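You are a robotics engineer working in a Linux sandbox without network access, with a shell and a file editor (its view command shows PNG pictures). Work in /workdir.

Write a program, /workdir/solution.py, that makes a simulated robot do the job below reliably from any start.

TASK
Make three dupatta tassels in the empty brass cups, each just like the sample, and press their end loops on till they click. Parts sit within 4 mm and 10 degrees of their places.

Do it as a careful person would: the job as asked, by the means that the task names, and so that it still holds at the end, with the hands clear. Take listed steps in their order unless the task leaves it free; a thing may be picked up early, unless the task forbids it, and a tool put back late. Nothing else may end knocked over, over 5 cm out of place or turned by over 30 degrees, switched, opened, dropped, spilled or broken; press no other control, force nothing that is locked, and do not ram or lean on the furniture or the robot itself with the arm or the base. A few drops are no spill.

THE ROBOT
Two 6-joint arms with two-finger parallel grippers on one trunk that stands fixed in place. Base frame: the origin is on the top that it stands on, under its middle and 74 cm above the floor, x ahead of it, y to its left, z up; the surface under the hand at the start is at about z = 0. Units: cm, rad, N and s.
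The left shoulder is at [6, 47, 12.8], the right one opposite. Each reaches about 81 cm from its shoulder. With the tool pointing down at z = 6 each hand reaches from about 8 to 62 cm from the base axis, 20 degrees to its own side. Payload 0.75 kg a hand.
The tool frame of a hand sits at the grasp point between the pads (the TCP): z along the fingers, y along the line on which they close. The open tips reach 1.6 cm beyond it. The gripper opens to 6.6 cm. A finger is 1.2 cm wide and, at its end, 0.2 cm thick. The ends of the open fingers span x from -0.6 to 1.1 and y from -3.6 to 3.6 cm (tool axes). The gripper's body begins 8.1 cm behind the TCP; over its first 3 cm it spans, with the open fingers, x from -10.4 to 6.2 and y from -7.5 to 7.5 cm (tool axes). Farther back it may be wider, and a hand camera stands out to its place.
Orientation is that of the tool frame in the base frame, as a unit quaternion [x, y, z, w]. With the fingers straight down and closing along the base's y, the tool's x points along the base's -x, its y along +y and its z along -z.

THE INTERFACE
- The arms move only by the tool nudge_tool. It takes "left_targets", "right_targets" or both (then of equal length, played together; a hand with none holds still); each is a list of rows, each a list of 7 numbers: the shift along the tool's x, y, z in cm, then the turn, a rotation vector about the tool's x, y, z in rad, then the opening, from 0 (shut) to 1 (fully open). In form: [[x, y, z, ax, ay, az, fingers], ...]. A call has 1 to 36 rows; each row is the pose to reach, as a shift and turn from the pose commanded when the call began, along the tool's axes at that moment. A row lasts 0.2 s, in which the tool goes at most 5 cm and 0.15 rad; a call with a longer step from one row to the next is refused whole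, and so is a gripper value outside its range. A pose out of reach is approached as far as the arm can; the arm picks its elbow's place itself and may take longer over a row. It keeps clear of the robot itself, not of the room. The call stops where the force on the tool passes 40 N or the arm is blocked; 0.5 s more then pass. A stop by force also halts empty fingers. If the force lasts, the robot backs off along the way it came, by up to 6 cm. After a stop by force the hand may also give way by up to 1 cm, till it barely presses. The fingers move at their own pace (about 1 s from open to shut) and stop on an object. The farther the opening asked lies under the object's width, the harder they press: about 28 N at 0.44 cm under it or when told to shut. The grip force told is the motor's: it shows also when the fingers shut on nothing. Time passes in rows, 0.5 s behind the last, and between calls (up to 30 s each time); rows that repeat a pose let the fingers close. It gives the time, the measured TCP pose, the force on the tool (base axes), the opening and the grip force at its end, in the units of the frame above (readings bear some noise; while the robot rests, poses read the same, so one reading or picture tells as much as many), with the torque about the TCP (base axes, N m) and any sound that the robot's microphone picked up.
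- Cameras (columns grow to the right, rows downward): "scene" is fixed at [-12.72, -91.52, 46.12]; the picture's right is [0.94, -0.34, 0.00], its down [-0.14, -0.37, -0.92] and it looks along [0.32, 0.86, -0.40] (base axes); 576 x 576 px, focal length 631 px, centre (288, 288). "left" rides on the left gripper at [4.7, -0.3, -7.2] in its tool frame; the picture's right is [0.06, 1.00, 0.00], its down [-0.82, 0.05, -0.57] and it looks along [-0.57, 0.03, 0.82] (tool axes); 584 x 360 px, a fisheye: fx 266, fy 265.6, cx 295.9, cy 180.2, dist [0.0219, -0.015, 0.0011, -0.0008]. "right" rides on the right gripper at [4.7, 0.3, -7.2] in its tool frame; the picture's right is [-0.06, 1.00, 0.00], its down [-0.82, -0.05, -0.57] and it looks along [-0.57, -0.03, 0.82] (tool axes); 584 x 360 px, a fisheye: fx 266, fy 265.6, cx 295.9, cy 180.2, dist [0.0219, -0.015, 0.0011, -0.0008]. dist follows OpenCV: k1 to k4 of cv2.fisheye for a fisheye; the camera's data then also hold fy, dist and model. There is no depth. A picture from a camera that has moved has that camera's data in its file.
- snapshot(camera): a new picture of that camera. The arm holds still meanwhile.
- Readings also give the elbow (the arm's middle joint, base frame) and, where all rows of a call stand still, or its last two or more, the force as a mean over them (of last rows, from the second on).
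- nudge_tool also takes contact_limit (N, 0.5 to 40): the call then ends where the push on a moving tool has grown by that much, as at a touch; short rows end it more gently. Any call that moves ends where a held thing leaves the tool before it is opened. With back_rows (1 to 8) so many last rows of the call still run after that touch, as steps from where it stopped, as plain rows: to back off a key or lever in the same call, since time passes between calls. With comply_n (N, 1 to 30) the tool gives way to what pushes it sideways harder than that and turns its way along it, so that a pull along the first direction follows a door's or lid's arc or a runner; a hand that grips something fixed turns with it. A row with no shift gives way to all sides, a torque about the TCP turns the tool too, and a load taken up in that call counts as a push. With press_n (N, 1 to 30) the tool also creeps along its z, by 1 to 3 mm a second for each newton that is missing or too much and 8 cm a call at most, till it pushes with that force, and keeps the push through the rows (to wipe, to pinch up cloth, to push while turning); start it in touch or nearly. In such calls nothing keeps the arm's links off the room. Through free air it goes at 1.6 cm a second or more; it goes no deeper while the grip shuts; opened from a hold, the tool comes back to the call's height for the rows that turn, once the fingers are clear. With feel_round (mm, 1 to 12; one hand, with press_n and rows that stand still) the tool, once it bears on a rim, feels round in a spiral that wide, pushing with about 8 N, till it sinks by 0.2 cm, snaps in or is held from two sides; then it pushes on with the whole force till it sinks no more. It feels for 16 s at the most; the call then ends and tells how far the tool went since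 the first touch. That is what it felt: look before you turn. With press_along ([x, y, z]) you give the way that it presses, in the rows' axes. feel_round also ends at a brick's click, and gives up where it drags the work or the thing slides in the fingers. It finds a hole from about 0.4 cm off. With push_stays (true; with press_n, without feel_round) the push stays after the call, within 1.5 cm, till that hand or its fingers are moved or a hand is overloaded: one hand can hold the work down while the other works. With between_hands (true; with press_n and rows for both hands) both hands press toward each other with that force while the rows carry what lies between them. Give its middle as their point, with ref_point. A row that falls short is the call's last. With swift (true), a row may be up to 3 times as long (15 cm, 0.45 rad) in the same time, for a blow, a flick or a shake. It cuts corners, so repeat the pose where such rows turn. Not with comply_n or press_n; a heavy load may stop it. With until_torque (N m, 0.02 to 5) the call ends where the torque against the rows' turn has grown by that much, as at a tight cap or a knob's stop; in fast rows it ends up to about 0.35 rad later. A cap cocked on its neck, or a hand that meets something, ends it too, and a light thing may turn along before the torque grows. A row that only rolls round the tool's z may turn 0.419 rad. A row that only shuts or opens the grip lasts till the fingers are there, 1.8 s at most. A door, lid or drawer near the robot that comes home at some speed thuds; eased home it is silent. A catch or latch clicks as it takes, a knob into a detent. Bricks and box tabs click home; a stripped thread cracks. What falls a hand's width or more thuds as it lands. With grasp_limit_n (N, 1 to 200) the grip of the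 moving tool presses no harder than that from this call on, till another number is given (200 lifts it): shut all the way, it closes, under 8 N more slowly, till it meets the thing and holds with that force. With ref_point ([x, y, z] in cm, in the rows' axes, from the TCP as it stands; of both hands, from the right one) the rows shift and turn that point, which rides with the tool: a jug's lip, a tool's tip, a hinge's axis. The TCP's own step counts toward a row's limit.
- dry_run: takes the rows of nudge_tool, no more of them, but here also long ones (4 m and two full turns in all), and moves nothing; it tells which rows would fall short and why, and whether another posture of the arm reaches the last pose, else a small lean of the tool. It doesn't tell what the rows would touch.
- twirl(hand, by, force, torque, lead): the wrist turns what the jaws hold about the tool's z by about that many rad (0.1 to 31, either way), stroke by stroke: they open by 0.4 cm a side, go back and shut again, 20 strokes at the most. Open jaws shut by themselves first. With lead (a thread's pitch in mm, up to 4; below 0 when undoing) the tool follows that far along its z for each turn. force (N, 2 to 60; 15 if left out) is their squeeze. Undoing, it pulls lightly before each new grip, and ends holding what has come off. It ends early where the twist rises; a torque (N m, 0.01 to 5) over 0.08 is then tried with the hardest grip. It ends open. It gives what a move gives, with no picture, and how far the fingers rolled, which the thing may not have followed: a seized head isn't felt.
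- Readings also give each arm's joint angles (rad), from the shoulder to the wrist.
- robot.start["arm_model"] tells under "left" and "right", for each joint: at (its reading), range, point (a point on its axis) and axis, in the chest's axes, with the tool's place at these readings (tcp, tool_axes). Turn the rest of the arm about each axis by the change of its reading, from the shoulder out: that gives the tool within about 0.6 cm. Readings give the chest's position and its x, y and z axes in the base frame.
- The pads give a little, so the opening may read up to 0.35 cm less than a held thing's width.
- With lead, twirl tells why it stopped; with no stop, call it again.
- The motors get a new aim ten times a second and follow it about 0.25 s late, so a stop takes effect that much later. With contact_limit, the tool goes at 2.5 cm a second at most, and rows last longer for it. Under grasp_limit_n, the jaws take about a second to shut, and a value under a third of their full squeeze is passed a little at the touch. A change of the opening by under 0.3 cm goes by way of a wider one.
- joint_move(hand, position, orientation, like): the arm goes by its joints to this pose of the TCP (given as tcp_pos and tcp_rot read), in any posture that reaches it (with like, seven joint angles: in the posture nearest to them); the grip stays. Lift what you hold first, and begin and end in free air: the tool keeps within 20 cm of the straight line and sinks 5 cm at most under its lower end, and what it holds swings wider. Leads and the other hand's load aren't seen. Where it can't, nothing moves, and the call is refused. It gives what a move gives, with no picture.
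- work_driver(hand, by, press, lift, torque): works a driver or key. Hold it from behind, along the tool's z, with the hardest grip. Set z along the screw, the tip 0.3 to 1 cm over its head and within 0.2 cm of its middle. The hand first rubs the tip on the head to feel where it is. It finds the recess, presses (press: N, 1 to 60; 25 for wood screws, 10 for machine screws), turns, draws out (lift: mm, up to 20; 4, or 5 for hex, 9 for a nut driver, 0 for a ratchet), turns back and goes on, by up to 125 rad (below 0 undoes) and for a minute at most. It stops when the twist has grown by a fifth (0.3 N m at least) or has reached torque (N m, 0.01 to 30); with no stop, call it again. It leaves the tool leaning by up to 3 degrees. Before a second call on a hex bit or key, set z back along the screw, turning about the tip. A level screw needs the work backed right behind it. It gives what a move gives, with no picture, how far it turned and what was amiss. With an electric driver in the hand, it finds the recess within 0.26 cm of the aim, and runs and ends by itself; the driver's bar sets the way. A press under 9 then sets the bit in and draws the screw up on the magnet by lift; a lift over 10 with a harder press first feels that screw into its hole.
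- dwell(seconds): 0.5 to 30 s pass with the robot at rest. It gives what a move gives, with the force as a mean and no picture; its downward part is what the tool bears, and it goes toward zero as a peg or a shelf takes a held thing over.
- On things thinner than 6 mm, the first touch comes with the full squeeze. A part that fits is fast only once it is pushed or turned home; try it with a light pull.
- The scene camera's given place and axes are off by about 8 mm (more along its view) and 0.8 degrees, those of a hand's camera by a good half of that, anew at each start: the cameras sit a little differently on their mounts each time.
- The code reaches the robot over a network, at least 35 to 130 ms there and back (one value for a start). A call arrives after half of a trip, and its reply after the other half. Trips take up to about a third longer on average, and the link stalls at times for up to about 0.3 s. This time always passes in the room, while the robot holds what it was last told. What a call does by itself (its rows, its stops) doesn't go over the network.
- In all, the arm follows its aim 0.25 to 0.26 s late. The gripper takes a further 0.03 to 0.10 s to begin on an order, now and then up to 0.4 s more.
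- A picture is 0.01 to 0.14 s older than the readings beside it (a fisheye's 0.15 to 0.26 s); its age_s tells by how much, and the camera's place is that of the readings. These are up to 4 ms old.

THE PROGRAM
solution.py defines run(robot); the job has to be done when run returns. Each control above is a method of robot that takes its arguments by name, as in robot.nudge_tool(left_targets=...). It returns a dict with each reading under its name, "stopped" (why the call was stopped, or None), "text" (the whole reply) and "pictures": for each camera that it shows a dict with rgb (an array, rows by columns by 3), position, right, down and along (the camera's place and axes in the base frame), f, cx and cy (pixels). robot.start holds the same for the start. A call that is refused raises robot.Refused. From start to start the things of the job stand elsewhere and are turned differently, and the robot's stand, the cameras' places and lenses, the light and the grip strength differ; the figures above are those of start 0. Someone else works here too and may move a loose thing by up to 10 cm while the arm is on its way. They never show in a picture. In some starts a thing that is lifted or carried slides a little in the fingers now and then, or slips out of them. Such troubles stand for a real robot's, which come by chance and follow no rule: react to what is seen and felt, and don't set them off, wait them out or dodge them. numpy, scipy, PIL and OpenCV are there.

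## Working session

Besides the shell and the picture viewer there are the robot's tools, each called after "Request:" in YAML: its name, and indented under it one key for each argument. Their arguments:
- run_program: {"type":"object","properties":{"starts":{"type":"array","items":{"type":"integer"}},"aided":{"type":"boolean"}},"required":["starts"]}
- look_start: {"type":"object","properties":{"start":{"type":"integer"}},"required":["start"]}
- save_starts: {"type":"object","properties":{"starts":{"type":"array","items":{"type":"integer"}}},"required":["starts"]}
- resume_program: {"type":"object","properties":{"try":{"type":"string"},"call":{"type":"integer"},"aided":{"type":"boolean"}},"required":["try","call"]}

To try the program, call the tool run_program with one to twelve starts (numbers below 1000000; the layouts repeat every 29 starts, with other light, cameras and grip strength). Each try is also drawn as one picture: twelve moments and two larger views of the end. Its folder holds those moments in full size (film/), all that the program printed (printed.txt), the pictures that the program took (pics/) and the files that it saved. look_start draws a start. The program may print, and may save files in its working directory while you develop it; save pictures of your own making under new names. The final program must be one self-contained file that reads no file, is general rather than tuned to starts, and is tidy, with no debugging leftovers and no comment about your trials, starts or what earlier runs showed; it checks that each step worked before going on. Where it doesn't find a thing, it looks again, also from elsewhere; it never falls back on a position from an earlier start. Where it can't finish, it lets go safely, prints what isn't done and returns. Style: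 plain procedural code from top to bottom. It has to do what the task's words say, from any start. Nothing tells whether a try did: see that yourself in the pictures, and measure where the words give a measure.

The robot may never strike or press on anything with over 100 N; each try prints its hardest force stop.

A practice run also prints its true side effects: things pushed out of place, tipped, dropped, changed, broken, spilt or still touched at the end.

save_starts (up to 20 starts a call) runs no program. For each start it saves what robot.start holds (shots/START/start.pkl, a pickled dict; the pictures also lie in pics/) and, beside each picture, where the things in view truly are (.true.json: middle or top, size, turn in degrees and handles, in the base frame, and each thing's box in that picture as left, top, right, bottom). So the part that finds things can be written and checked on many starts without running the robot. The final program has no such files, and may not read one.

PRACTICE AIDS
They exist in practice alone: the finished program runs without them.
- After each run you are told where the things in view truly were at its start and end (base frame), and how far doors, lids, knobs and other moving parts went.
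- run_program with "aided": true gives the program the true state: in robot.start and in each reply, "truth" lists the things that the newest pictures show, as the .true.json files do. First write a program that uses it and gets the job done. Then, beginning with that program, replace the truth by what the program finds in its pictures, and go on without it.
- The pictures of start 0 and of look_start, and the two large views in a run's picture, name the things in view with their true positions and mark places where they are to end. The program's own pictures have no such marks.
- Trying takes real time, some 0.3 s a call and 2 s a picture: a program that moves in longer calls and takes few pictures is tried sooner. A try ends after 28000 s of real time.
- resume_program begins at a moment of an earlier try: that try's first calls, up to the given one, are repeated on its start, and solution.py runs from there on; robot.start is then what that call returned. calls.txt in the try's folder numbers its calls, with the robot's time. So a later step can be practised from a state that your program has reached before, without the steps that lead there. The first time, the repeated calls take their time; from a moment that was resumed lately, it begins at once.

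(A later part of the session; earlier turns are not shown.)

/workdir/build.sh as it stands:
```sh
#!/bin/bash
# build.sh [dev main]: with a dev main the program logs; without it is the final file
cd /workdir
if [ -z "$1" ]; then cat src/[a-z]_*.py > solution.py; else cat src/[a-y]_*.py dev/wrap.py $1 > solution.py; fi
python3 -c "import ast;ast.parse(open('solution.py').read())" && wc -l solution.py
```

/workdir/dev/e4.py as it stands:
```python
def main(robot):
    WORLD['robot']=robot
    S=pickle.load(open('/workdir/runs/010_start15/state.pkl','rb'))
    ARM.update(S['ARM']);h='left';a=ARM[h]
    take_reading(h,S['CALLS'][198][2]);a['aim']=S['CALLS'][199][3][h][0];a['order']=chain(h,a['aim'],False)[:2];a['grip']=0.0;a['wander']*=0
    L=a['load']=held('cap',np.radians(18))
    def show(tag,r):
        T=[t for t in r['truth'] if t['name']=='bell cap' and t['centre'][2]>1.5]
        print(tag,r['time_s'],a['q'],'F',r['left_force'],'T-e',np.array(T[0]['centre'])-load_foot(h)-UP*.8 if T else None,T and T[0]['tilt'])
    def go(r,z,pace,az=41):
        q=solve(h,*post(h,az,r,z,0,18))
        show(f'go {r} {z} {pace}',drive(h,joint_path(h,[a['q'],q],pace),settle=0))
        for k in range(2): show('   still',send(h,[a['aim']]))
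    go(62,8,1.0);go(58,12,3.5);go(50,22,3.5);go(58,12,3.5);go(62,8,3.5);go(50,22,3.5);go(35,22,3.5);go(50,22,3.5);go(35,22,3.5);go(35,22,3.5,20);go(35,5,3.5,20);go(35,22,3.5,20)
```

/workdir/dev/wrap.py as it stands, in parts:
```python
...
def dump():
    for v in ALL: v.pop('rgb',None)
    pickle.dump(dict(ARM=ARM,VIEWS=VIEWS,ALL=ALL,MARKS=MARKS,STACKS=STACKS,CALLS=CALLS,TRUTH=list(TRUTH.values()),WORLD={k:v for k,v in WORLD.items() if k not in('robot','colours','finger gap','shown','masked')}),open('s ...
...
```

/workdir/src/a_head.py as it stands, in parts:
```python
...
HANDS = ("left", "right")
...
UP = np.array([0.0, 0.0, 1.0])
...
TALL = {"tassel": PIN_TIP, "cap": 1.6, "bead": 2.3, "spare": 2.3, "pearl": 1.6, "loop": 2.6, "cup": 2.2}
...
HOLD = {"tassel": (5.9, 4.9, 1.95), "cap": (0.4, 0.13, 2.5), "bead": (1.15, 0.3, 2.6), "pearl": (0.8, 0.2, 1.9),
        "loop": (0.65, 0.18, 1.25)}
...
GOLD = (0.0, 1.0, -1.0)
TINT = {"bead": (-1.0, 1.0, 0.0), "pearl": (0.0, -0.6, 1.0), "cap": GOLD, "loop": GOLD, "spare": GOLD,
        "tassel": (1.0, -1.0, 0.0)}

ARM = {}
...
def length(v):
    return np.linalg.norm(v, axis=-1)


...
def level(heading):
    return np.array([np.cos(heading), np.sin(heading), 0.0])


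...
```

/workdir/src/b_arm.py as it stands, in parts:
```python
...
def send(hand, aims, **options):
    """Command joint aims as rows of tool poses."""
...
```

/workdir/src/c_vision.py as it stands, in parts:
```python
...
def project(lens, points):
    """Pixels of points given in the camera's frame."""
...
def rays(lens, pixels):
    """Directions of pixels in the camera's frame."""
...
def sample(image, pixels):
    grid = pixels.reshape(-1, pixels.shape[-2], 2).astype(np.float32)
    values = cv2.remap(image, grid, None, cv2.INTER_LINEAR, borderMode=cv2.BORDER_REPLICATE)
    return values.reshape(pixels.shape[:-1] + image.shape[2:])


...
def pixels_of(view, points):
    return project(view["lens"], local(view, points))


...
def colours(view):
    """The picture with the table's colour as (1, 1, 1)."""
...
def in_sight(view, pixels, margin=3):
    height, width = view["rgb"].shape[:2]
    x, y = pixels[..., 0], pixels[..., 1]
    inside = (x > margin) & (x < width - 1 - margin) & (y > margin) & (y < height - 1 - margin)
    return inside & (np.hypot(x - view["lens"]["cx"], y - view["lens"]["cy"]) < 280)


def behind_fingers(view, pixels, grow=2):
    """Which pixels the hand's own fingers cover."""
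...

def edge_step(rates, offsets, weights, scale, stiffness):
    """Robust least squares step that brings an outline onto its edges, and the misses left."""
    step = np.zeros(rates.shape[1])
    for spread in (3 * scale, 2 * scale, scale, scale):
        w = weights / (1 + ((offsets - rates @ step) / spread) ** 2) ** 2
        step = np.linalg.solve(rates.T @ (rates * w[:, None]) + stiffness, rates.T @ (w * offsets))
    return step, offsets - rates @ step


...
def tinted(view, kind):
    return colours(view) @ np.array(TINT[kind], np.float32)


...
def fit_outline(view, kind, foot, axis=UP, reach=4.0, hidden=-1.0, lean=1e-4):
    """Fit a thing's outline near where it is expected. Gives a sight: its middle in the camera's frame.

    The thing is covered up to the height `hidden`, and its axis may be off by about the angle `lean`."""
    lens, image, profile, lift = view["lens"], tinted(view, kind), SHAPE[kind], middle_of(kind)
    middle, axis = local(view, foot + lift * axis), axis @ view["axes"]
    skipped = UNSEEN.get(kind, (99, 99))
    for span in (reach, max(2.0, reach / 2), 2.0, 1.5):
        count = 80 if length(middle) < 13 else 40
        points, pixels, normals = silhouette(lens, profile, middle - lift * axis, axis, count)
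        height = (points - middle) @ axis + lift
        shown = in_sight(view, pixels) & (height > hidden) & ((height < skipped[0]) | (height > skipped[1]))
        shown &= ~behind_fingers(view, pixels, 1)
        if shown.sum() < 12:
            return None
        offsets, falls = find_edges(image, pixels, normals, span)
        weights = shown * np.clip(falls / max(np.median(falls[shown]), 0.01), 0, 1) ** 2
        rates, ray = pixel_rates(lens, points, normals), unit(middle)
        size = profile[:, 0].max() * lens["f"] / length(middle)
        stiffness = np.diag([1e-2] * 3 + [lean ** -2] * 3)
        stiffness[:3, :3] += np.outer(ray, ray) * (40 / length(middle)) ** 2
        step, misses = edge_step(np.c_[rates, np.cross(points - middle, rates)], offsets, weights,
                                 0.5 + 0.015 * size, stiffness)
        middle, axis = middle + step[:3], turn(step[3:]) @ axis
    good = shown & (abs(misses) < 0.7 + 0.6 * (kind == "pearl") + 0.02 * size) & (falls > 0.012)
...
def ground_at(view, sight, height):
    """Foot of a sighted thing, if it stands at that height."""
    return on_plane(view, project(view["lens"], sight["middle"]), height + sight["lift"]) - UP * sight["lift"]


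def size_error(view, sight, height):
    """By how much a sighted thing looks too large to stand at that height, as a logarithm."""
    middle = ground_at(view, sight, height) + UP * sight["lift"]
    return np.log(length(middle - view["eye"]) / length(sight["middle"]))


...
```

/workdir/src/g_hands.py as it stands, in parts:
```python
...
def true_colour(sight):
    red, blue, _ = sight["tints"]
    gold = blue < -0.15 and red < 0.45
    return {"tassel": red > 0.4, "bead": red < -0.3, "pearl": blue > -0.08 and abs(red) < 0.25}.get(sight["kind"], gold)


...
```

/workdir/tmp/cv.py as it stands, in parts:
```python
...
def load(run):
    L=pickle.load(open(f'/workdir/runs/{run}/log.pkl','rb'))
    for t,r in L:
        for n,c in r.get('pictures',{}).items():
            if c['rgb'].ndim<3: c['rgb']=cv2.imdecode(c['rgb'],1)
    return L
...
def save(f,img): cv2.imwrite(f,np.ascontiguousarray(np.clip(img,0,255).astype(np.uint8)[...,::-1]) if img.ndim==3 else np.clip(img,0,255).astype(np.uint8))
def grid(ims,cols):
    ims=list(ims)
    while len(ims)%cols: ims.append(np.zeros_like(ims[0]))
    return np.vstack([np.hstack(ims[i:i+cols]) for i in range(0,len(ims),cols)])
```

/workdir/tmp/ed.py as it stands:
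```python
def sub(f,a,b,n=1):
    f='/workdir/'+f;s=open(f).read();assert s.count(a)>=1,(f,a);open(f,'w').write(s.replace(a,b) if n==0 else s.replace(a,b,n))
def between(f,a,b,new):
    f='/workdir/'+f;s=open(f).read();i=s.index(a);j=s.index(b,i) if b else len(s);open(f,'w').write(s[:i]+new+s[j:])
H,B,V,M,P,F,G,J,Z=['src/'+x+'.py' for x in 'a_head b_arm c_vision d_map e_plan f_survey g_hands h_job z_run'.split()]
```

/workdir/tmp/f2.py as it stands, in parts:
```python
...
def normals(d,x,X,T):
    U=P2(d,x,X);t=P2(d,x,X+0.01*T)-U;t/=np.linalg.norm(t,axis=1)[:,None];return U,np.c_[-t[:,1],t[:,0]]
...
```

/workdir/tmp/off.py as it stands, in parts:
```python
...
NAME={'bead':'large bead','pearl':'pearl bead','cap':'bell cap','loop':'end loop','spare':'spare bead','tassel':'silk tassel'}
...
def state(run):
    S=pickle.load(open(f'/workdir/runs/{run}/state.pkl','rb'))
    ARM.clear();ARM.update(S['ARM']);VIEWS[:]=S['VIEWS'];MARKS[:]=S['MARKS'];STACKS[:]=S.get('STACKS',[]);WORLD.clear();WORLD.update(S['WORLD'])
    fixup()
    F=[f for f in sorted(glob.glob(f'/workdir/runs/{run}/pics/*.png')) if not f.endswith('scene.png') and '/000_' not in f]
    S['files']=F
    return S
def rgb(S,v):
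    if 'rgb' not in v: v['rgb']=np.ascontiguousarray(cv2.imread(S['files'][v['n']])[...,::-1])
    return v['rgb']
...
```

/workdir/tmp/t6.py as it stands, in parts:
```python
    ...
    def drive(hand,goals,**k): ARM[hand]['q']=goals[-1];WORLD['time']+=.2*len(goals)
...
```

Request:
resume_program:
  try: "010_start15"
  call: 200
  aided: true

```text
start 15: the program ran to its end; ended at 304 s after 36 calls; force stops 0; side effects: dt bell1 is still touched; picture: runs/014_start15/film.png
truly, at the start (base frame, cm): silk tassel middle [22.0, 32.5, 7.2], turned -65.0 degrees; bell cap middle [22.5, -38.2, 0.8], turned -25.0 degrees; large bead middle [27.2, -3.3, 1.2], turned -109.0 degrees; pearl bead middle [40.4, -21.7, 1.2], turned -133.0 degrees; silk tassel middle [24.5, 27.3, 7.2], turned -65.0 degrees; bell cap middle [52.8, 4.1, 0.8], turned 105.0 degrees; large bead middle [30.9, 3.3, 1.2], turned 148.0 degrees; pearl bead middle [12.2, -11.7, 0.8], turned -82.0 degrees; silk tassel middle [27.0, 22.0, 7.2], turned -65.0 degrees; bell cap middle [37.0, 24.3, 0.8], turned 165.0 degrees; large bead middle [29.7, -35.6, 1.2], turned 23.0 degrees; pearl bead middle [28.8, -19.4, 1.2], turned 53.0 degrees; end loop middle [42.6, -27.4, 1.7], turned -15.0 degrees; end loop middle [41.7, -35.4, 1.3], turned -78.0 degrees; end loop middle [25.1, 11.7, 1.3], turned 52.0 degrees; spare bead middle [33.1, -11.6, 1.6], turned -90.0 degrees
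truly, at the end (base frame, cm): silk tassel middle [37.5, 3.0, 8.2], turned -75.0 degrees; bell cap middle [22.5, -38.2, 0.8], turned -25.0 degrees; large bead middle [27.2, -3.3, 1.2], turned -109.0 degrees; pearl bead middle [40.4, -21.7, 1.2], turned -133.0 degrees; silk tassel middle [37.5, 10.0, 8.2], turned -66.0 degrees; bell cap middle [37.4, 36.1, 20.7], turned 118.0 degrees; large bead middle [30.9, 3.3, 1.2], turned 148.0 degrees; pearl bead middle [12.2, -11.7, 0.8], turned -82.0 degrees; silk tassel middle [37.4, 17.0, 8.2], turned -58.0 degrees; bell cap middle [37.0, 24.3, 0.8], turned 165.0 degrees; large bead middle [29.7, -35.6, 1.2], turned 23.0 degrees; pearl bead middle [28.8, -19.4, 1.2], turned 53.0 degrees; end loop middle [42.6, -27.4, 1.7], turned -15.0 degrees; end loop middle [41.7, -35.4, 1.3], turned -78.0 degrees; end loop middle [25.1, 11.7, 1.3], turned 52.0 degrees; tassel stand middle [24.4, 27.4, 1.2], turned -65.0 degrees
```

```bash
cd /workdir; cat runs/014_start15/out.txt
```

```text
go 62 8 1.0 264.4 [ 0.71  0.82  0.83 -0.04  1.26 -0.01] F [20.1, -18.7, 0.9] T-e [-1.01  1.29  0.08] 0
   still 265.3 [ 0.71  0.81  0.83 -0.04  1.26 -0.01] F [18.8, -17.5, -0.2] T-e [-1.    1.23  0.07] 0
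   still 266.1 [ 0.71  0.82  0.83 -0.04  1.26 -0.01] F [14.6, -12.9, -0.4] T-e [-1.03  1.33  0.04] 0
go 58 12 3.5 267.4 [ 0.71  0.61  1.07 -0.04  1.22 -0.01] F [16.5, -14.3, 1.7] T-e [-1.05  1.27  0.06] 0
   still 268.2 [ 0.71  0.61  1.07 -0.04  1.22 -0.01] F [16.8, -14.8, 1.3] T-e [-0.99  1.21  0.09] 0
   still 269.0 [ 0.71  0.61  1.07 -0.04  1.22 -0.01] F [14.8, -13.4, 1.6] T-e [-1.03  1.18  0.09] 0
go 50 22 3.5 270.7 [ 0.7   0.28  1.26 -0.03  1.36 -0.02] F [12.6, -10.8, 4.1] T-e [-1.08  1.09  0.13] 0
   still 271.5 [ 0.7   0.28  1.26 -0.03  1.36 -0.02] F [12.5, -11.2, 3.2] T-e [-1.13  1.14  0.05] 0
   still 272.3 [ 0.7   0.28  1.26 -0.03  1.36 -0.02] F [11.2, -11.1, 2.5] T-e [-1.1   1.13  0.04] 0
go 58 12 3.5 274.0 [ 0.71  0.6   1.08 -0.04  1.22 -0.02] F [-12.5, 12.3, -3.0] T-e [-1.    1.18  0.  ] 0
   still 274.8 [ 0.71  0.61  1.07 -0.04  1.22 -0.02] F [-12.4, 11.2, -2.1] T-e [-1.05  1.23  0.02] 0
   still 275.6 [ 0.71  0.61  1.07 -0.04  1.22 -0.02] F [-11.9, 9.9, -1.2] T-e [-1.07  1.26 -0.01] 0
go 62 8 3.5 276.9 [ 0.71  0.82  0.81 -0.04  1.26 -0.01] F [-16.5, 15.1, -3.3] T-e [-1.01  1.3  -0.07] 1
   still 277.7 [ 0.71  0.82  0.81 -0.04  1.26 -0.01] F [-16.4, 15.0, -3.2] T-e [-1.04  1.34 -0.13] 1
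   still 278.6 [ 0.71  0.82  0.81 -0.04  1.26 -0.01] F [-16.1, 14.6, -1.6] T-e [-1.05  1.35 -0.13] 1
go 50 22 3.5 280.6 [ 0.7   0.28  1.26 -0.03  1.36 -0.02] F [11.8, -10.7, 3.9] T-e [-1.02  1.16 -0.02] 1
   still 281.5 [ 0.7   0.28  1.26 -0.03  1.36 -0.02] F [12.6, -10.3, 4.4] T-e [-1.08  1.09 -0.05] 1
   still 282.3 [ 0.7   0.27  1.27 -0.03  1.36 -0.02] F [11.6, -9.5, 3.4] T-e [-1.06  1.07 -0.06] 1
go 35 22 3.5 284.2 [ 0.7  -0.23  1.88 -0.03  1.24 -0.03] F [7.8, -6.5, 4.2] T-e [-1.21  0.95 -0.01] 1
   still 285.0 [ 0.7  -0.23  1.88 -0.03  1.24 -0.02] F [8.8, -5.8, 3.9] T-e [-1.22  0.91 -0.  ] 1
   still 285.9 [ 0.7  -0.23  1.89 -0.03  1.24 -0.02] F [8.6, -6.4, 4.3] T-e [-1.23  0.92  0.01] 1
go 50 22 3.5 287.7 [ 0.71  0.27  1.27 -0.04  1.36 -0.02] F [-11.5, 9.4, -6.1] T-e [-1.09  1.15 -0.28] 2
   still 288.6 [ 0.71  0.27  1.27 -0.04  1.36 -0.02] F [-10.5, 10.3, -6.3] T-e [-1.03  1.11 -0.22] 2
   still 289.4 [ 0.71  0.27  1.27 -0.04  1.36 -0.02] F [-10.1, 8.8, -5.7] T-e [-1.02  1.12 -0.23] 2
go 35 22 3.5 291.2 [ 0.7  -0.23  1.88 -0.03  1.25 -0.03] F [8.4, -6.7, 3.9] T-e [-1.2   0.91 -0.2 ] 2
   still 292.1 [ 0.7  -0.23  1.89 -0.03  1.24 -0.03] F [8.9, -7.2, 5.2] T-e [-1.19  0.9  -0.13] 2
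   still 292.9 [ 0.7  -0.23  1.89 -0.03  1.24 -0.03] F [8.1, -7.1, 4.9] T-e [-1.17  0.88 -0.13] 2
go 35 22 3.5 294.6 [ 0.34 -0.23  1.88 -0.04  1.25 -0.02] F [-6.4, 1.3, -4.5] T-e [-1.47  0.87 -0.3 ] 2
   still 295.4 [ 0.34 -0.23  1.88 -0.04  1.25 -0.02] F [-6.3, 1.9, -4.3] T-e [-1.48  0.92 -0.19] 2
   still 296.2 [ 0.34 -0.23  1.88 -0.04  1.25 -0.02] F [-5.0, 0.4, -2.5] T-e [-1.49  0.92 -0.2 ] 2
go 35 5 3.5 298.3 [ 0.34 -0.02  2.27 -0.03  0.64 -0.03] F [1.1, -0.1, 4.5] T-e [-1.51  0.85 -0.25] 2
   still 299.1 [ 0.34 -0.02  2.27 -0.03  0.64 -0.03] F [1.2, 0.3, 4.3] T-e [-1.46  0.85 -0.28] 2
   still 300.0 [ 0.34 -0.02  2.27 -0.03  0.64 -0.03] F [0.8, 0.3, 5.4] T-e [-1.45  0.84 -0.25] 2
go 35 22 3.5 302.1 [ 0.34 -0.23  1.89 -0.04  1.24 -0.02] F [0.6, -1.7, -6.6] T-e [-1.42  0.95 -0.21] 2
   still 303.0 [ 0.33 -0.23  1.89 -0.03  1.24 -0.02] F [2.1, 0.3, -4.7] T-e [-1.43  0.85 -0.16] 2
   still 303.8 [ 0.33 -0.23  1.89 -0.03  1.24 -0.02] F [1.8, -1.6, -5.7] T-e [-1.45  0.85 -0.19] 2
END t 303.8 calls 36 pics 0 cpu 1
```

```bash
cd /workdir; python3 - <<'E'
s=open('dev/e4.py').read()
s=s[:s.index("    go(62,8,1.0)")]+'''
    def jq(sh,el,n):
        q=a['q'].copy();q[1]=sh;q[2]=el;q[4]=min(np.pi-.3-sh-el,1.6)
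        show(f'jq {sh} {el} {n}',drive(h,list(np.linspace(a['q'],q,n+1)[1:]),settle=0))
        r=send(h,[a['aim']]*8);show('      still',r)
    jq(.85,.4,15)
    for el in (.6,.4,.5,.7,.5,.6,.8,.6,.9,.7): jq(1.1-el*.6,el,2)
    jq(.6,.45,12)
    for el in (.8,.45,.8,.6): jq(.85-el*.6,el,3)
'''
open('dev/e4.py','w').write(s)
E
./build.sh dev/e4.py
```

```text
1673 solution.py
```

Request:
resume_program:
  try: "010_start15"
  call: 200
  aided: true

```text
start 15: the program ran to its end; ended at 319 s after 32 calls; force stops 0; side effects: dt bell1 is still touched; picture: runs/015_start15/film.png
truly, at the start (base frame, cm): silk tassel middle [22.0, 32.5, 7.2], turned -65.0 degrees; bell cap middle [22.5, -38.2, 0.8], turned -25.0 degrees; large bead middle [27.2, -3.3, 1.2], turned -109.0 degrees; pearl bead middle [40.4, -21.7, 1.2], turned -133.0 degrees; silk tassel middle [24.5, 27.3, 7.2], turned -65.0 degrees; bell cap middle [52.8, 4.1, 0.8], turned 105.0 degrees; large bead middle [30.9, 3.3, 1.2], turned 148.0 degrees; pearl bead middle [12.2, -11.7, 0.8], turned -82.0 degrees; silk tassel middle [27.0, 22.0, 7.2], turned -65.0 degrees; bell cap middle [37.0, 24.3, 0.8], turned 165.0 degrees; large bead middle [29.7, -35.6, 1.2], turned 23.0 degrees; pearl bead middle [28.8, -19.4, 1.2], turned 53.0 degrees; end loop middle [42.6, -27.4, 1.7], turned -15.0 degrees; end loop middle [41.7, -35.4, 1.3], turned -78.0 degrees; end loop middle [25.1, 11.7, 1.3], turned 52.0 degrees; spare bead middle [33.1, -11.6, 1.6], turned -90.0 degrees
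truly, at the end (base frame, cm): silk tassel middle [37.5, 3.0, 8.2], turned -75.0 degrees; bell cap middle [22.5, -38.2, 0.8], turned -25.0 degrees; large bead middle [27.2, -3.3, 1.2], turned -109.0 degrees; pearl bead middle [40.4, -21.7, 1.2], turned -133.0 degrees; silk tassel middle [37.5, 10.0, 8.2], turned -66.0 degrees; bell cap middle [45.9, 10.3, 31.8], turned 97.0 degrees; large bead middle [30.9, 3.3, 1.2], turned 148.0 degrees; pearl bead middle [12.2, -11.7, 0.8], turned -82.0 degrees; silk tassel middle [37.4, 17.0, 8.2], turned -58.0 degrees; bell cap middle [37.0, 24.3, 0.8], turned 165.0 degrees; large bead middle [29.7, -35.6, 1.2], turned 23.0 degrees; pearl bead middle [28.8, -19.4, 1.2], turned 53.0 degrees; end loop middle [42.6, -27.4, 1.7], turned -15.0 degrees; end loop middle [41.7, -35.4, 1.3], turned -78.0 degrees; end loop middle [25.1, 11.7, 1.3], turned 52.0 degrees; spare bead middle [28.3, -28.4, 1.6], turned -90.0 degrees
```

```bash
cd /workdir; cat runs/015_start15/out.txt
```

```text
jq 0.85 0.4 15 264.7 [ 0.74  0.84  0.42 -0.04  1.59 -0.02] F [-0.6, 0.5, -6.4] T-e [-1.33  1.57 -0.1 ] 3
      still 267.0 [ 0.74  0.85  0.42 -0.04  1.59 -0.02] F [4.3, -3.8, -4.2] T-e [-1.35  1.6  -0.17] 3
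jq 0.7400000000000001 0.6 2 268.0 [ 0.74  0.73  0.6  -0.04  1.49 -0.02] F [15.4, -13.7, 4.2] T-e [-1.85  2.09 -2.29] 1
      still 270.3 [ 0.74  0.73  0.61 -0.04  1.5  -0.02] F [-6.1, 4.5, -7.5] T-e [-1.16  1.36  0.01] 4
jq 0.8600000000000001 0.4 2 271.3 [ 0.74  0.87  0.4  -0.04  1.59 -0.02] F [-9.2, 7.8, -2.4] T-e [-0.76  1.08  2.07] 5
      still 273.6 [ 0.74  0.87  0.4  -0.04  1.59 -0.02] F [8.5, -7.0, 4.5] T-e [-1.43  1.62 -0.22] 2
jq 0.8 0.5 2 274.8 [ 0.74  0.8   0.5  -0.04  1.54 -0.02] F [9.2, -8.3, 0.1] T-e [-1.19  1.44 -0.15] 3
      still 277.0 [ 0.74  0.8   0.5  -0.04  1.54 -0.02] F [6.7, -5.3, -2.1] T-e [-1.18  1.49 -0.06] 3
jq 0.6800000000000002 0.7 2 278.1 [ 0.74  0.68  0.7  -0.04  1.46 -0.01] F [16.0, -14.4, 4.6] T-e [-1.31  1.59 -0.89] 2
      still 280.4 [ 0.74  0.68  0.71 -0.04  1.46 -0.01] F [1.8, -0.1, -4.7] T-e [-1.06  1.35 -0.02] 3
jq 0.8 0.5 2 281.4 [ 0.74  0.79  0.51 -0.04  1.54 -0.01] F [-18.3, 16.5, -8.5] T-e [-0.91  1.28  0.88] 5
      still 283.6 [ 0.74  0.79  0.5  -0.04  1.54 -0.01] F [0.7, -0.5, 2.9] T-e [-1.2   1.47 -0.14] 4
jq 0.7400000000000001 0.6 2 284.7 [ 0.74  0.76  0.58 -0.04  1.51 -0.01] F [18.1, -15.7, 5.4] T-e [-1.12  1.4  -0.03] 3
      still 286.9 [ 0.74  0.75  0.58 -0.04  1.51 -0.01] F [18.6, -17.1, 4.8] T-e [-1.1   1.37 -0.02] 3
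jq 0.6200000000000001 0.8 2 287.9 [ 0.74  0.62  0.8  -0.04  1.42 -0.02] F [16.6, -15.9, 4.9] T-e [-1.03  1.29 -0.  ] 3
      still 290.2 [ 0.74  0.62  0.8  -0.04  1.42 -0.02] F [14.3, -15.1, 5.1] T-e [-1.05  1.27 -0.02] 3
jq 0.7400000000000001 0.6 2 291.2 [ 0.74  0.75  0.58 -0.04  1.51 -0.02] F [-18.4, 16.0, -8.1] T-e [-1.01  1.31  0.4 ] 4
      still 293.5 [ 0.74  0.75  0.57 -0.04  1.51 -0.02] F [-2.9, 2.7, 0.8] T-e [-1.12  1.39 -0.14] 4
jq 0.56 0.9 2 294.5 [ 0.74  0.56  0.9  -0.04  1.38 -0.02] F [17.0, -16.2, 5.9] T-e [-1.32  1.5  -0.68] 2
      still 296.8 [ 0.74  0.56  0.91 -0.04  1.38 -0.02] F [2.4, -2.9, -3.8] T-e [-1.06  1.25  0.  ] 3
jq 0.6800000000000002 0.7 2 297.8 [ 0.74  0.67  0.72 -0.04  1.45 -0.02] F [-16.3, 16.5, -8.2] T-e [-1.13  1.38 -0.04] 4
      still 300.0 [ 0.74  0.67  0.7  -0.04  1.46 -0.02] F [-15.4, 14.1, -6.9] T-e [-1.08  1.36 -0.05] 4
jq 0.6 0.45 12 303.1 [ 0.74  0.58  0.48 -0.04  1.58 -0.02] F [1.9, -1.1, -4.6] T-e [-1.29  1.51 -0.23] 14
      still 305.3 [ 0.74  0.58  0.48 -0.04  1.58 -0.02] F [2.9, -2.9, -3.6] T-e [-1.26  1.5  -0.27] 15
jq 0.37 0.8 3 306.6 [ 0.74  0.37  0.82 -0.04  1.59 -0.02] F [13.7, -12.1, 9.3] T-e [-1.23  1.37 -0.83] 6
      still 308.8 [ 0.74  0.37  0.83 -0.04  1.59 -0.02] F [1.0, -1.6, -5.2] T-e [-1.13  1.3  -0.06] 7
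jq 0.58 0.45 3 310.1 [ 0.74  0.57  0.47 -0.04  1.61 -0.02] F [-13.6, 13.9, -10.9] T-e [-1.09  1.44  1.42] 17
      still 312.3 [ 0.74  0.56  0.48 -0.04  1.59 -0.02] F [3.5, -3.2, 5.7] T-e [-1.23  1.52 -0.22] 15
jq 0.37 0.8 3 313.6 [ 0.74  0.36  0.82 -0.04  1.59 -0.02] F [14.8, -12.9, 9.6] T-e [-1.32  1.35 -0.88] 6
      still 315.8 [ 0.74  0.36  0.83 -0.04  1.59 -0.02] F [1.6, -0.1, -5.6] T-e [-1.14  1.25 -0.02] 7
jq 0.49 0.6 3 317.1 [ 0.74  0.49  0.6  -0.04  1.61 -0.02] F [-14.2, 12.3, -12.0] T-e [-1.15  1.39 -0.16] 11
      still 319.3 [ 0.74  0.49  0.6  -0.04  1.61 -0.02] F [-12.8, 11.2, -9.0] T-e [-1.21  1.42 -0.19] 12
END t 319.3 calls 32 pics 0 cpu 1
```

```bash
cd /workdir; cat > tmp/p6.py <<'E'
from off import *
ims=[]
for run,ns in (('010_start5',[65,66,71,78,79,87,88,111,112,119]),('010_start15',[48,49,77]),('010_start0',[124,125,131,132]),('010_start22',[115])):
    S=state(run)
    for n in ns:
        v=S['ALL'][n];im=rgb(S,v)
        ims.append(cv2.resize(np.clip(im[70:210,240:370]*1.4,0,255).astype(np.uint8),None,fx=2,fy=2,interpolation=cv2.INTER_CUBIC))
save('/workdir/tmp/a.png',grid(ims,6))
E
rm -f tmp/a.png; python3 tmp/p6.py
```

```text
(no output)
```

View /workdir/tmp/a.png

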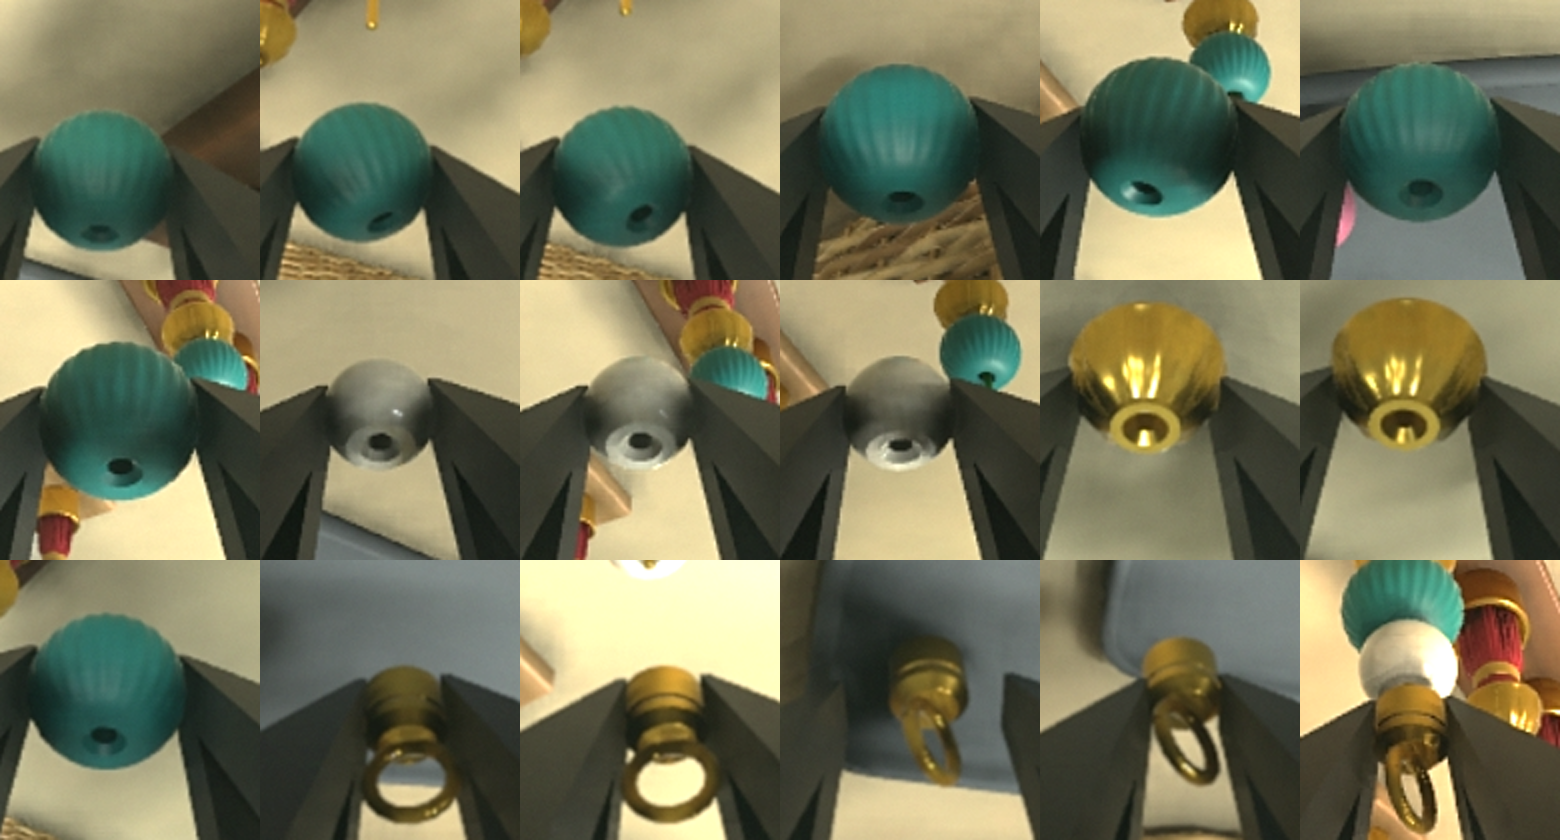

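```bash
cd /workdir; cat > tmp/ds.py <<'E'
# dataset of close views of parts with truth: list of (run, view, kind, foot, tilt, held)
from off import *
def dataset(runs,kinds,far=22):
    out=[]
    for run in runs:
        S=state(run);tc={h:ARM[h]['table colour'] for h in HANDS}
        T0=[t for c in S['CALLS'][:50] for t in c[2].get('truth',[])]
        P=[];G=[]
        for m in S['MARKS']:
            if 'count' in m:
                X=np.array([t['centre'][:2] for t in T0 if t['name']==NAME[m['kind']]]+[[99,99]]);d=X-m['foot'][:2];k=length(d).argmin()
                if length(d[k])<2.2: P.append(m['foot'][:2]);G.append(d[k])
        P=np.c_[P,np.ones(len(P))];A=np.linalg.lstsq(P,np.array(G),rcond=None)[0]
        for v in S['ALL'][23:]:
            for t in S['CALLS'][v['call']-1][2].get('truth',[]):
                kind={b:a for a,b in NAME.items()}.get(t['name'])
                if kind in kinds:
                    c=np.array(t['centre']);c[:2]-=np.r_[c[:2],1]@A
                    if length(c-v['eye'])<far and in_sight(v,pixels_of(v,c),20) and not behind_fingers({**v,'rgb':np.zeros((360,584,3))},pixels_of(v,c)[None],0)[0] if (rgb(S,v) is not None) else 0:
                        held_=length(c-v['tcp'])<(6 if kind=='tassel' else 2) and v['width']<HOLD[kind][2]+.3
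                        out.append(dict(run=run,view=v,kind=kind,foot=c-UP*TALL[kind]/2,tilt=t['tilt'],yaw=t['yaw'],held=held_,arm={h:dict(ARM[h]) for h in HANDS}))
            if not any(o['view'] is v for o in out): v.pop('rgb',None)
    return out
def use_(d): ARM.update(d['arm']);return d['view']
def crop(v,c,r,out=200,pts=(),gain=1.3):
    p=pixels_of(v,c);s=out/(2*r*266/length(c-v['eye']))
    M=np.array([[s,0,out/2-s*p[0]],[0,s,out/2-s*p[1]]])
    im=cv2.warpAffine(np.clip(v['rgb']*gain,0,255).astype(np.uint8),M,(out,out),flags=cv2.INTER_CUBIC)
    for P,col in pts:
        for q in np.reshape(P,(-1,2)): cv2.circle(im,tuple(np.round(q*s+M[:,2]).astype(int).tolist()),1,col,-1)
    return im
if __name__=='__main__':
    D=dataset([f'010_start{s}' for s in (0,2,5,7,15,22)],('pearl','bead','cap','loop'),16)
    from collections import Counter
    print(Counter((d['kind'],d['held']) for d in D))
    for k in('pearl','bead','cap','loop'): pickle.dump([d for d in D if d['kind']==k],open(f'/workdir/tmp/ds_{k}.pkl','wb'))
E
python3 tmp/ds.py; ls -la tmp/ds_*; df -h /workdir | tail -1
```

```text
Counter({('cap', np.False_): 94, ('bead', np.False_): 71, ('pearl', np.False_): 69, ('cap', True): 54, ('bead', True): 53, ('loop', np.False_): 33, ('pearl', True): 28, ('loop', True): 18})
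-rw-r--r-- 1 agent agent 75881516 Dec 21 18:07 tmp/ds_bead.pkl
-rw-r--r-- 1 agent agent 92320720 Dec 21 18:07 tmp/ds_cap.pkl
-rw-r--r-- 1 agent agent 29093751 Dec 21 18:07 tmp/ds_loop.pkl
-rw-r--r-- 1 agent agent 59442220 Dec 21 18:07 tmp/ds_pearl.pkl
/dev/vda        252G  2.3G   79G   3% /
```

```bash
cd /workdir; cat > tmp/q1.py <<'E'
from ds import *
import off
D=pickle.load(open('/workdir/tmp/ds_pearl.pkl','rb'))
old_t,old_f=off.tinted,off.find_edges
def make(wr,wb,power):
    def tinted(view,kind):
        c=np.maximum(colours(view),0)+.03
        if power==0: c=np.log(c)*.5
        else: c=c**power*(.5/power)
        return np.dstack([wr*(c[...,0]-c[...,1]),wb*(c[...,2]-c[...,1]),c[...,1]]).astype(np.float32)
    return tinted
def find_edges(image, pixels, normals, reach):
    steps = np.arange(-reach - 2, reach + 2.01, 0.25)
    profiles = sample(image, pixels[:, None] + steps[:, None] * normals[:, None])
    fall = -4 * ndimage.gaussian_filter1d(profiles, 3.2, axis=1, order=1)
    if fall.ndim==3: fall=length(fall)
    best = fall[:, 8:-8].argmax(1) + 8
    a, b, c = (fall[np.arange(len(best)), best + k] for k in (-1, 0, 1))
    peak = (b >= a) & (b >= c)
    return steps[best] + 0.25 * np.clip(0.5 * (a - c) / np.minimum(a - 2 * b + c, -1e-9), -1, 1), b * peak
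off.find_edges=find_edges
rng=np.random.default_rng(0)
for name,t in [('old',old_t)]+[(a,make(*a)) for a in((0,0,0),(2,2,0),(3,3,0),(5,4,0),(3,3,.5),(5,4,.5))]:
    off.tinted=t;R=[];ims=[]
    for d in D:
        v=use_(d);F=[]
        for k in range(4):
            s=fit_outline(v,'pearl',d['foot']+np.r_[rng.normal(0,.1,2),0],reach=9)
            if s: F.append(np.r_[s['match'],size_error(v,s,d['foot'][2]),ground_at(v,s,d['foot'][2])[:2]-d['foot'][:2]])
        if len(F)==4: F=np.array(F);R.append(np.r_[np.median(F,0),F[:,2:].std(0).max(),F[:,0].min()]);ims.append(crop(v,d['foot']+.8*UP,1.6,130,[(s['pixels'],(255,0,255))]))
    R=np.array(R)
    print(name,len(R),'match pct',np.percentile(R[:,0],[2,10,50]),'min',np.percentile(R[:,5],[2,10]),'size',np.percentile(R[:,1],[2,16,50,84,98]).round(3).tolist(),'err',np.percentile(length(R[:,2:4]),[50,90,100]),'unstable',(R[:,4]>.03).sum())
    if name==(3,3,0): save('/workdir/tmp/a.png',grid([ims[k] for k in np.argsort(R[:,0])[:40]],10))
E
rm -f tmp/a.png; python3 tmp/q1.py
```

```text
old 96 match pct [0.26 0.38 0.6 ] min [0.15 0.31] size [-0.073, -0.037, 0.011, 0.027, 0.055] err [ 0.08  0.16 15.01] unstable 31
(0, 0, 0) 97 match pct [0.51 0.72 0.88] min [0.3  0.55] size [-0.09, -0.009, 0.008, 0.021, 0.033] err [ 0.08  0.17 15.03] unstable 16
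(2, 2, 0) 96 match pct [0.77 0.84 0.94] min [0.61 0.77] size [-0.031, -0.008, 0.01, 0.024, 0.045] err [ 0.08  0.16 15.  ] unstable 10
(3, 3, 0) 97 match pct [0.69 0.83 0.95] min [0.42 0.72] size [-0.065, -0.006, 0.011, 0.024, 0.051] err [ 0.07  0.16 15.03] unstable 10
(5, 4, 0) 96 match pct [0.73 0.84 0.94] min [0.53 0.75] size [-0.032, -0.004, 0.011, 0.025, 0.054] err [ 0.07  0.13 15.02] unstable 6
(3, 3, 0.5) 97 match pct [0.65 0.84 0.95] min [0.38 0.81] size [-0.069, -0.006, 0.008, 0.02, 0.037] err [ 0.07  0.14 15.04] unstable 6
(5, 4, 0.5) 97 match pct [0.61 0.83 0.95] min [0.54 0.79] size [-0.068, -0.005, 0.008, 0.021, 0.041] err [ 0.07  0.14 14.99] unstable 6
```

View /workdir/tmp/a.png

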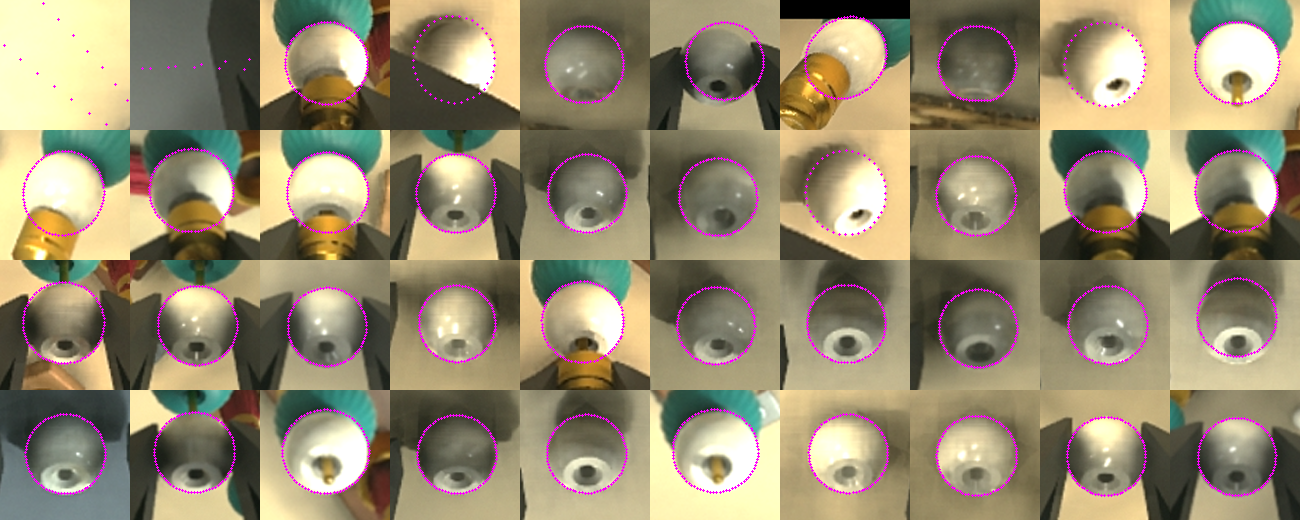

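```bash
cd /workdir; cp -r src tmp/src_v2; cat > tmp/e1.py <<'E'
from ed import *
between(V,'def find_edges','def edge_step','''def steepness(image, pixels, normals, reach):
    """Offsets along each normal, and how steeply the image falls there; in colour, how fast it changes."""
    steps = np.arange(-reach - 2, reach + 2.01, 0.25)
    profiles = sample(image, pixels[:, None] + steps[:, None] * normals[:, None])
    fall = -4 * ndimage.gaussian_filter1d(profiles, 3.2, axis=1, order=1)
    return steps, length(fall) if fall.ndim == 3 else fall


def find_edges(image, pixels, normals, reach):
    """Along each normal, the offset of the steepest edge, and its fall a pixel."""
    steps, fall = steepness(image, pixels, normals, reach)
    best = fall[:, 8:-8].argmax(1) + 8
    a, b, c = (fall[np.arange(len(best)), best + k] for k in (-1, 0, 1))
    peak = (b >= a) & (b >= c)
    return steps[best] + 0.25 * np.clip(0.5 * (a - c) / np.minimum(a - 2 * b + c, -1e-9), -1, 1), b * peak


def best_shift(image, pixels, normals, reach):
    """The shift of a whole outline, in pixels, that lays it best onto edges."""
    steps, fall = steepness(image, pixels, normals, reach)
    fall = ndimage.maximum_filter1d(np.sqrt(np.maximum(fall, 0)), 5, axis=1)
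    shifts = np.mgrid[-int(reach):int(reach) + 1, -int(reach):int(reach) + 1].reshape(2, -1).T
    shifts = shifts[length(shifts) <= reach]
    columns = np.round(4 * (shifts @ normals.T - steps[0])).astype(int)
    return shifts[fall[np.arange(len(pixels)), columns].sum(1).argmax()]


''')
sub(V,'''    return colours(view) @ np.array(TINT[kind], np.float32)''','''    """The picture in the form that brings out a thing's outline. A pearl may be lighter or darker than the ground."""
    if kind == "pearl":
        return np.sqrt(colours(view) + 0.03) @ np.float32([[4, 0, 0], [-4, -3.5, 1], [0, 3.5, 0]])
    return colours(view) @ np.float32(TINT[kind])''')
sub(V,'''    for span in (reach, max(2.0, reach / 2), 2.0, 1.5):''','''    for span in (None, 3.5, 2.5, 2.0, 1.5):''')
sub(V,'''        offsets, falls = find_edges(image, pixels, normals, span)
''','''        if span is None:
            shift = best_shift(image, pixels[shown], normals[shown], reach)
            middle = rays(lens, project(lens, middle) + shift) * length(middle)
            continue
        offsets, falls = find_edges(image, pixels, normals, span)
''')
sub(H,'''TINT = {"bead": (-1.0, 1.0, 0.0), "pearl": (0.0, -0.6, 1.0), "cap": GOLD, "loop": GOLD, "spare": GOLD,
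        "tassel": (1.0, -1.0, 0.0)}''','''TINT = {"bead": (-1.0, 1.0, 0.0), "cap": GOLD, "loop": GOLD, "spare": GOLD, "tassel": (1.0, -1.0, 0.0)}''')
E
python3 tmp/e1.py; cat > tmp/q2.py <<'E'
from ds import *
import off
if len(sys.argv)>1:
    src=open('/workdir/tmp/src_v2/c_vision.py').read();off.TINT['pearl']=(0,-.6,1);exec(src,off.__dict__)
rng=np.random.default_rng(0)
for kind in('pearl','bead','cap','loop'):
    D=pickle.load(open(f'/workdir/tmp/ds_{kind}.pkl','rb'));R=[];N=[];t0=time.process_time()
    for d in D:
        v=use_(d);F=[]
        if d['tilt']>5: continue
        for k in range(4):
            s=off.fit_outline(v,kind,d['foot']+np.r_[rng.normal(0,.15,2),0],reach=14)
            if s: F.append(np.r_[s['match'],size_error(v,s,d['foot'][2]),ground_at(v,s,d['foot'][2])[:2]-d['foot'][:2]])
        if len(F)==4: F=np.array(F);R.append(np.r_[np.median(F,0),F[:,2:].std(0).max(),F[:,0].min()])
        if d['foot'][2]<1:
          for k in range(2):
            s=off.fit_outline(v,kind,d['foot']+3.3*level(rng.uniform(0,7)),reach=14)
            if s: N.append((s['match'],abs(size_error(v,s,d['foot'][2]))<.08 and true_colour(s),s['shown']))
    R=np.array(R);N=np.array(N)
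    print(kind,len(R),'match',np.percentile(R[:,0],[2,10,50]),'min',np.percentile(R[:,5],[2,10]),'size',np.percentile(R[:,1],[2,16,50,84,98]).round(3).tolist(),'err',np.percentile(length(R[:,2:4]),[50,90,97]),'unstable',(R[:,4]>.03).sum(),'null',np.percentile(N[:,0],[50,90,100]),N[(N[:,0]>.5)&(N[:,1]>0)].tolist(),round(time.process_time()-t0))
E
python3 tmp/q2.py old; python3 tmp/q2.py
```

```text
pearl 97 match [0.14 0.37 0.59] min [0.07 0.22] size [-0.099, -0.025, 0.012, 0.027, 0.05] err [0.08 0.17 0.38] unstable 40 null [0.   0.17 0.62] [[0.6153846153846154, 1.0, 0.1625]] 7
bead 112 match [0.66 0.73 0.96] min [0.53 0.72] size [-0.033, -0.002, 0.009, 0.017, 0.029] err [0.09 0.14 0.18] unstable 2 null [0.   0.07 0.25] [] 7
cap 147 match [0.03 0.47 0.86] min [0.   0.43] size [-2.111, 0.005, 0.018, 0.029, 0.047] err [0.07 0.17 9.7 ] unstable 13 null [0.   0.06 0.18] [] 8
loop 50 match [0.68 0.85 0.98] min [0.48 0.8 ] size [-0.029, -0.014, 0.005, 0.018, 0.032] err [0.08 0.17 0.2 ] unstable 4 null [0.   0.17 0.31] [] 3
pearl 96 match [0.75 0.84 0.94] min [0.65 0.81] size [-0.023, -0.005, 0.008, 0.02, 0.039] err [0.07 0.13 0.19] unstable 3 null [0.24 0.51 0.71] [[0.525, 1.0, 1.0], [0.5161290322580645, 1.0, 0.775], [0.6125, 1.0, 1.0], [0.6, 1.0, 0.4375], [0.5384615384615384, 1.0, 0.4875], [0.575, 1.0, 0.5], [0.7083333333333334, 1.0, 0.3]] 10
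bead 112 match [0.66 0.72 0.96] min [0.64 0.72] size [-0.033, -0.003, 0.009, 0.017, 0.029] err [0.09 0.15 0.18] unstable 2 null [0.   0.08 0.29] [] 9
cap 147 match [0.   0.47 0.85] min [0.   0.47] size [-2.117, 0.005, 0.018, 0.029, 0.048] err [0.07 0.19 9.81] unstable 9 null [0.   0.12 0.18] [] 11
loop 50 match [0.7  0.84 0.98] min [0.57 0.77] size [-0.03, -0.013, 0.005, 0.019, 0.036] err [0.08 0.16 0.21] unstable 3 null [0.   0.21 0.65] [[0.6530612244897959, 1.0, 0.6125]] 4
```

```bash
cd /workdir; cat > tmp/q3.py <<'E'
from ds import *
import off
rng=np.random.default_rng(0);kind='pearl'
D=pickle.load(open(f'/workdir/tmp/ds_{kind}.pkl','rb'));R=[];N=[]
def st(v,s):
    o,f=find_edges(tinted(v,kind),s['pixels'],s['normals'],1.5);k=~behind_fingers(v,s['pixels'],1)
    g=(abs(o)<1.3+.02*s['size'])
    return [s['match']]+[np.mean((g&(f>t))[k]) for t in(.015,.02,.025,.03)]+[s['shown'],s['tints'][1]]
for d in D:
    v=use_(d)
    s=fit_outline(v,kind,d['foot'],reach=14)
    if s and abs(size_error(v,s,d['foot'][2]))<.08: R.append(st(v,s))
    if d['foot'][2]<1:
        for k in range(6):
            s=off.fit_outline(v,kind,d['foot']+3.3*level(rng.uniform(0,7)),reach=14)
            if s and abs(size_error(v,s,d['foot'][2]))<.08: N.append(st(v,s))
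print(np.percentile(R,[0,3,10,50],axis=0));print(np.percentile(N,[50,90,97,100],axis=0));N=np.array(N);print(N[N[:,2]>.45])
E
python3 tmp/q3.py
```

```text
[[0.65 0.69 0.68 0.64 0.55 0.57 0.03]
 [0.81 0.78 0.77 0.72 0.66 0.65 0.05]
 [0.86 0.85 0.83 0.81 0.72 0.67 0.06]
 [0.95 0.95 0.94 0.93 0.9  1.   0.09]]
[[0.28 0.16 0.07 0.04 0.03 1.   0.03]
 [0.54 0.34 0.25 0.2  0.19 1.   0.24]
 [0.6  0.5  0.41 0.34 0.33 1.   0.25]
 [0.92 0.69 0.69 0.65 0.65 1.   0.39]]
[[ 0.62  0.55  0.5   0.4   0.35  1.    0.18]
 [ 0.69  0.69  0.69  0.65  0.65  0.65 -0.14]
 [ 0.52  0.52  0.48  0.33  0.33  0.26  0.18]
 [ 0.92  0.5   0.47  0.47  0.47  0.33  0.37]]
```

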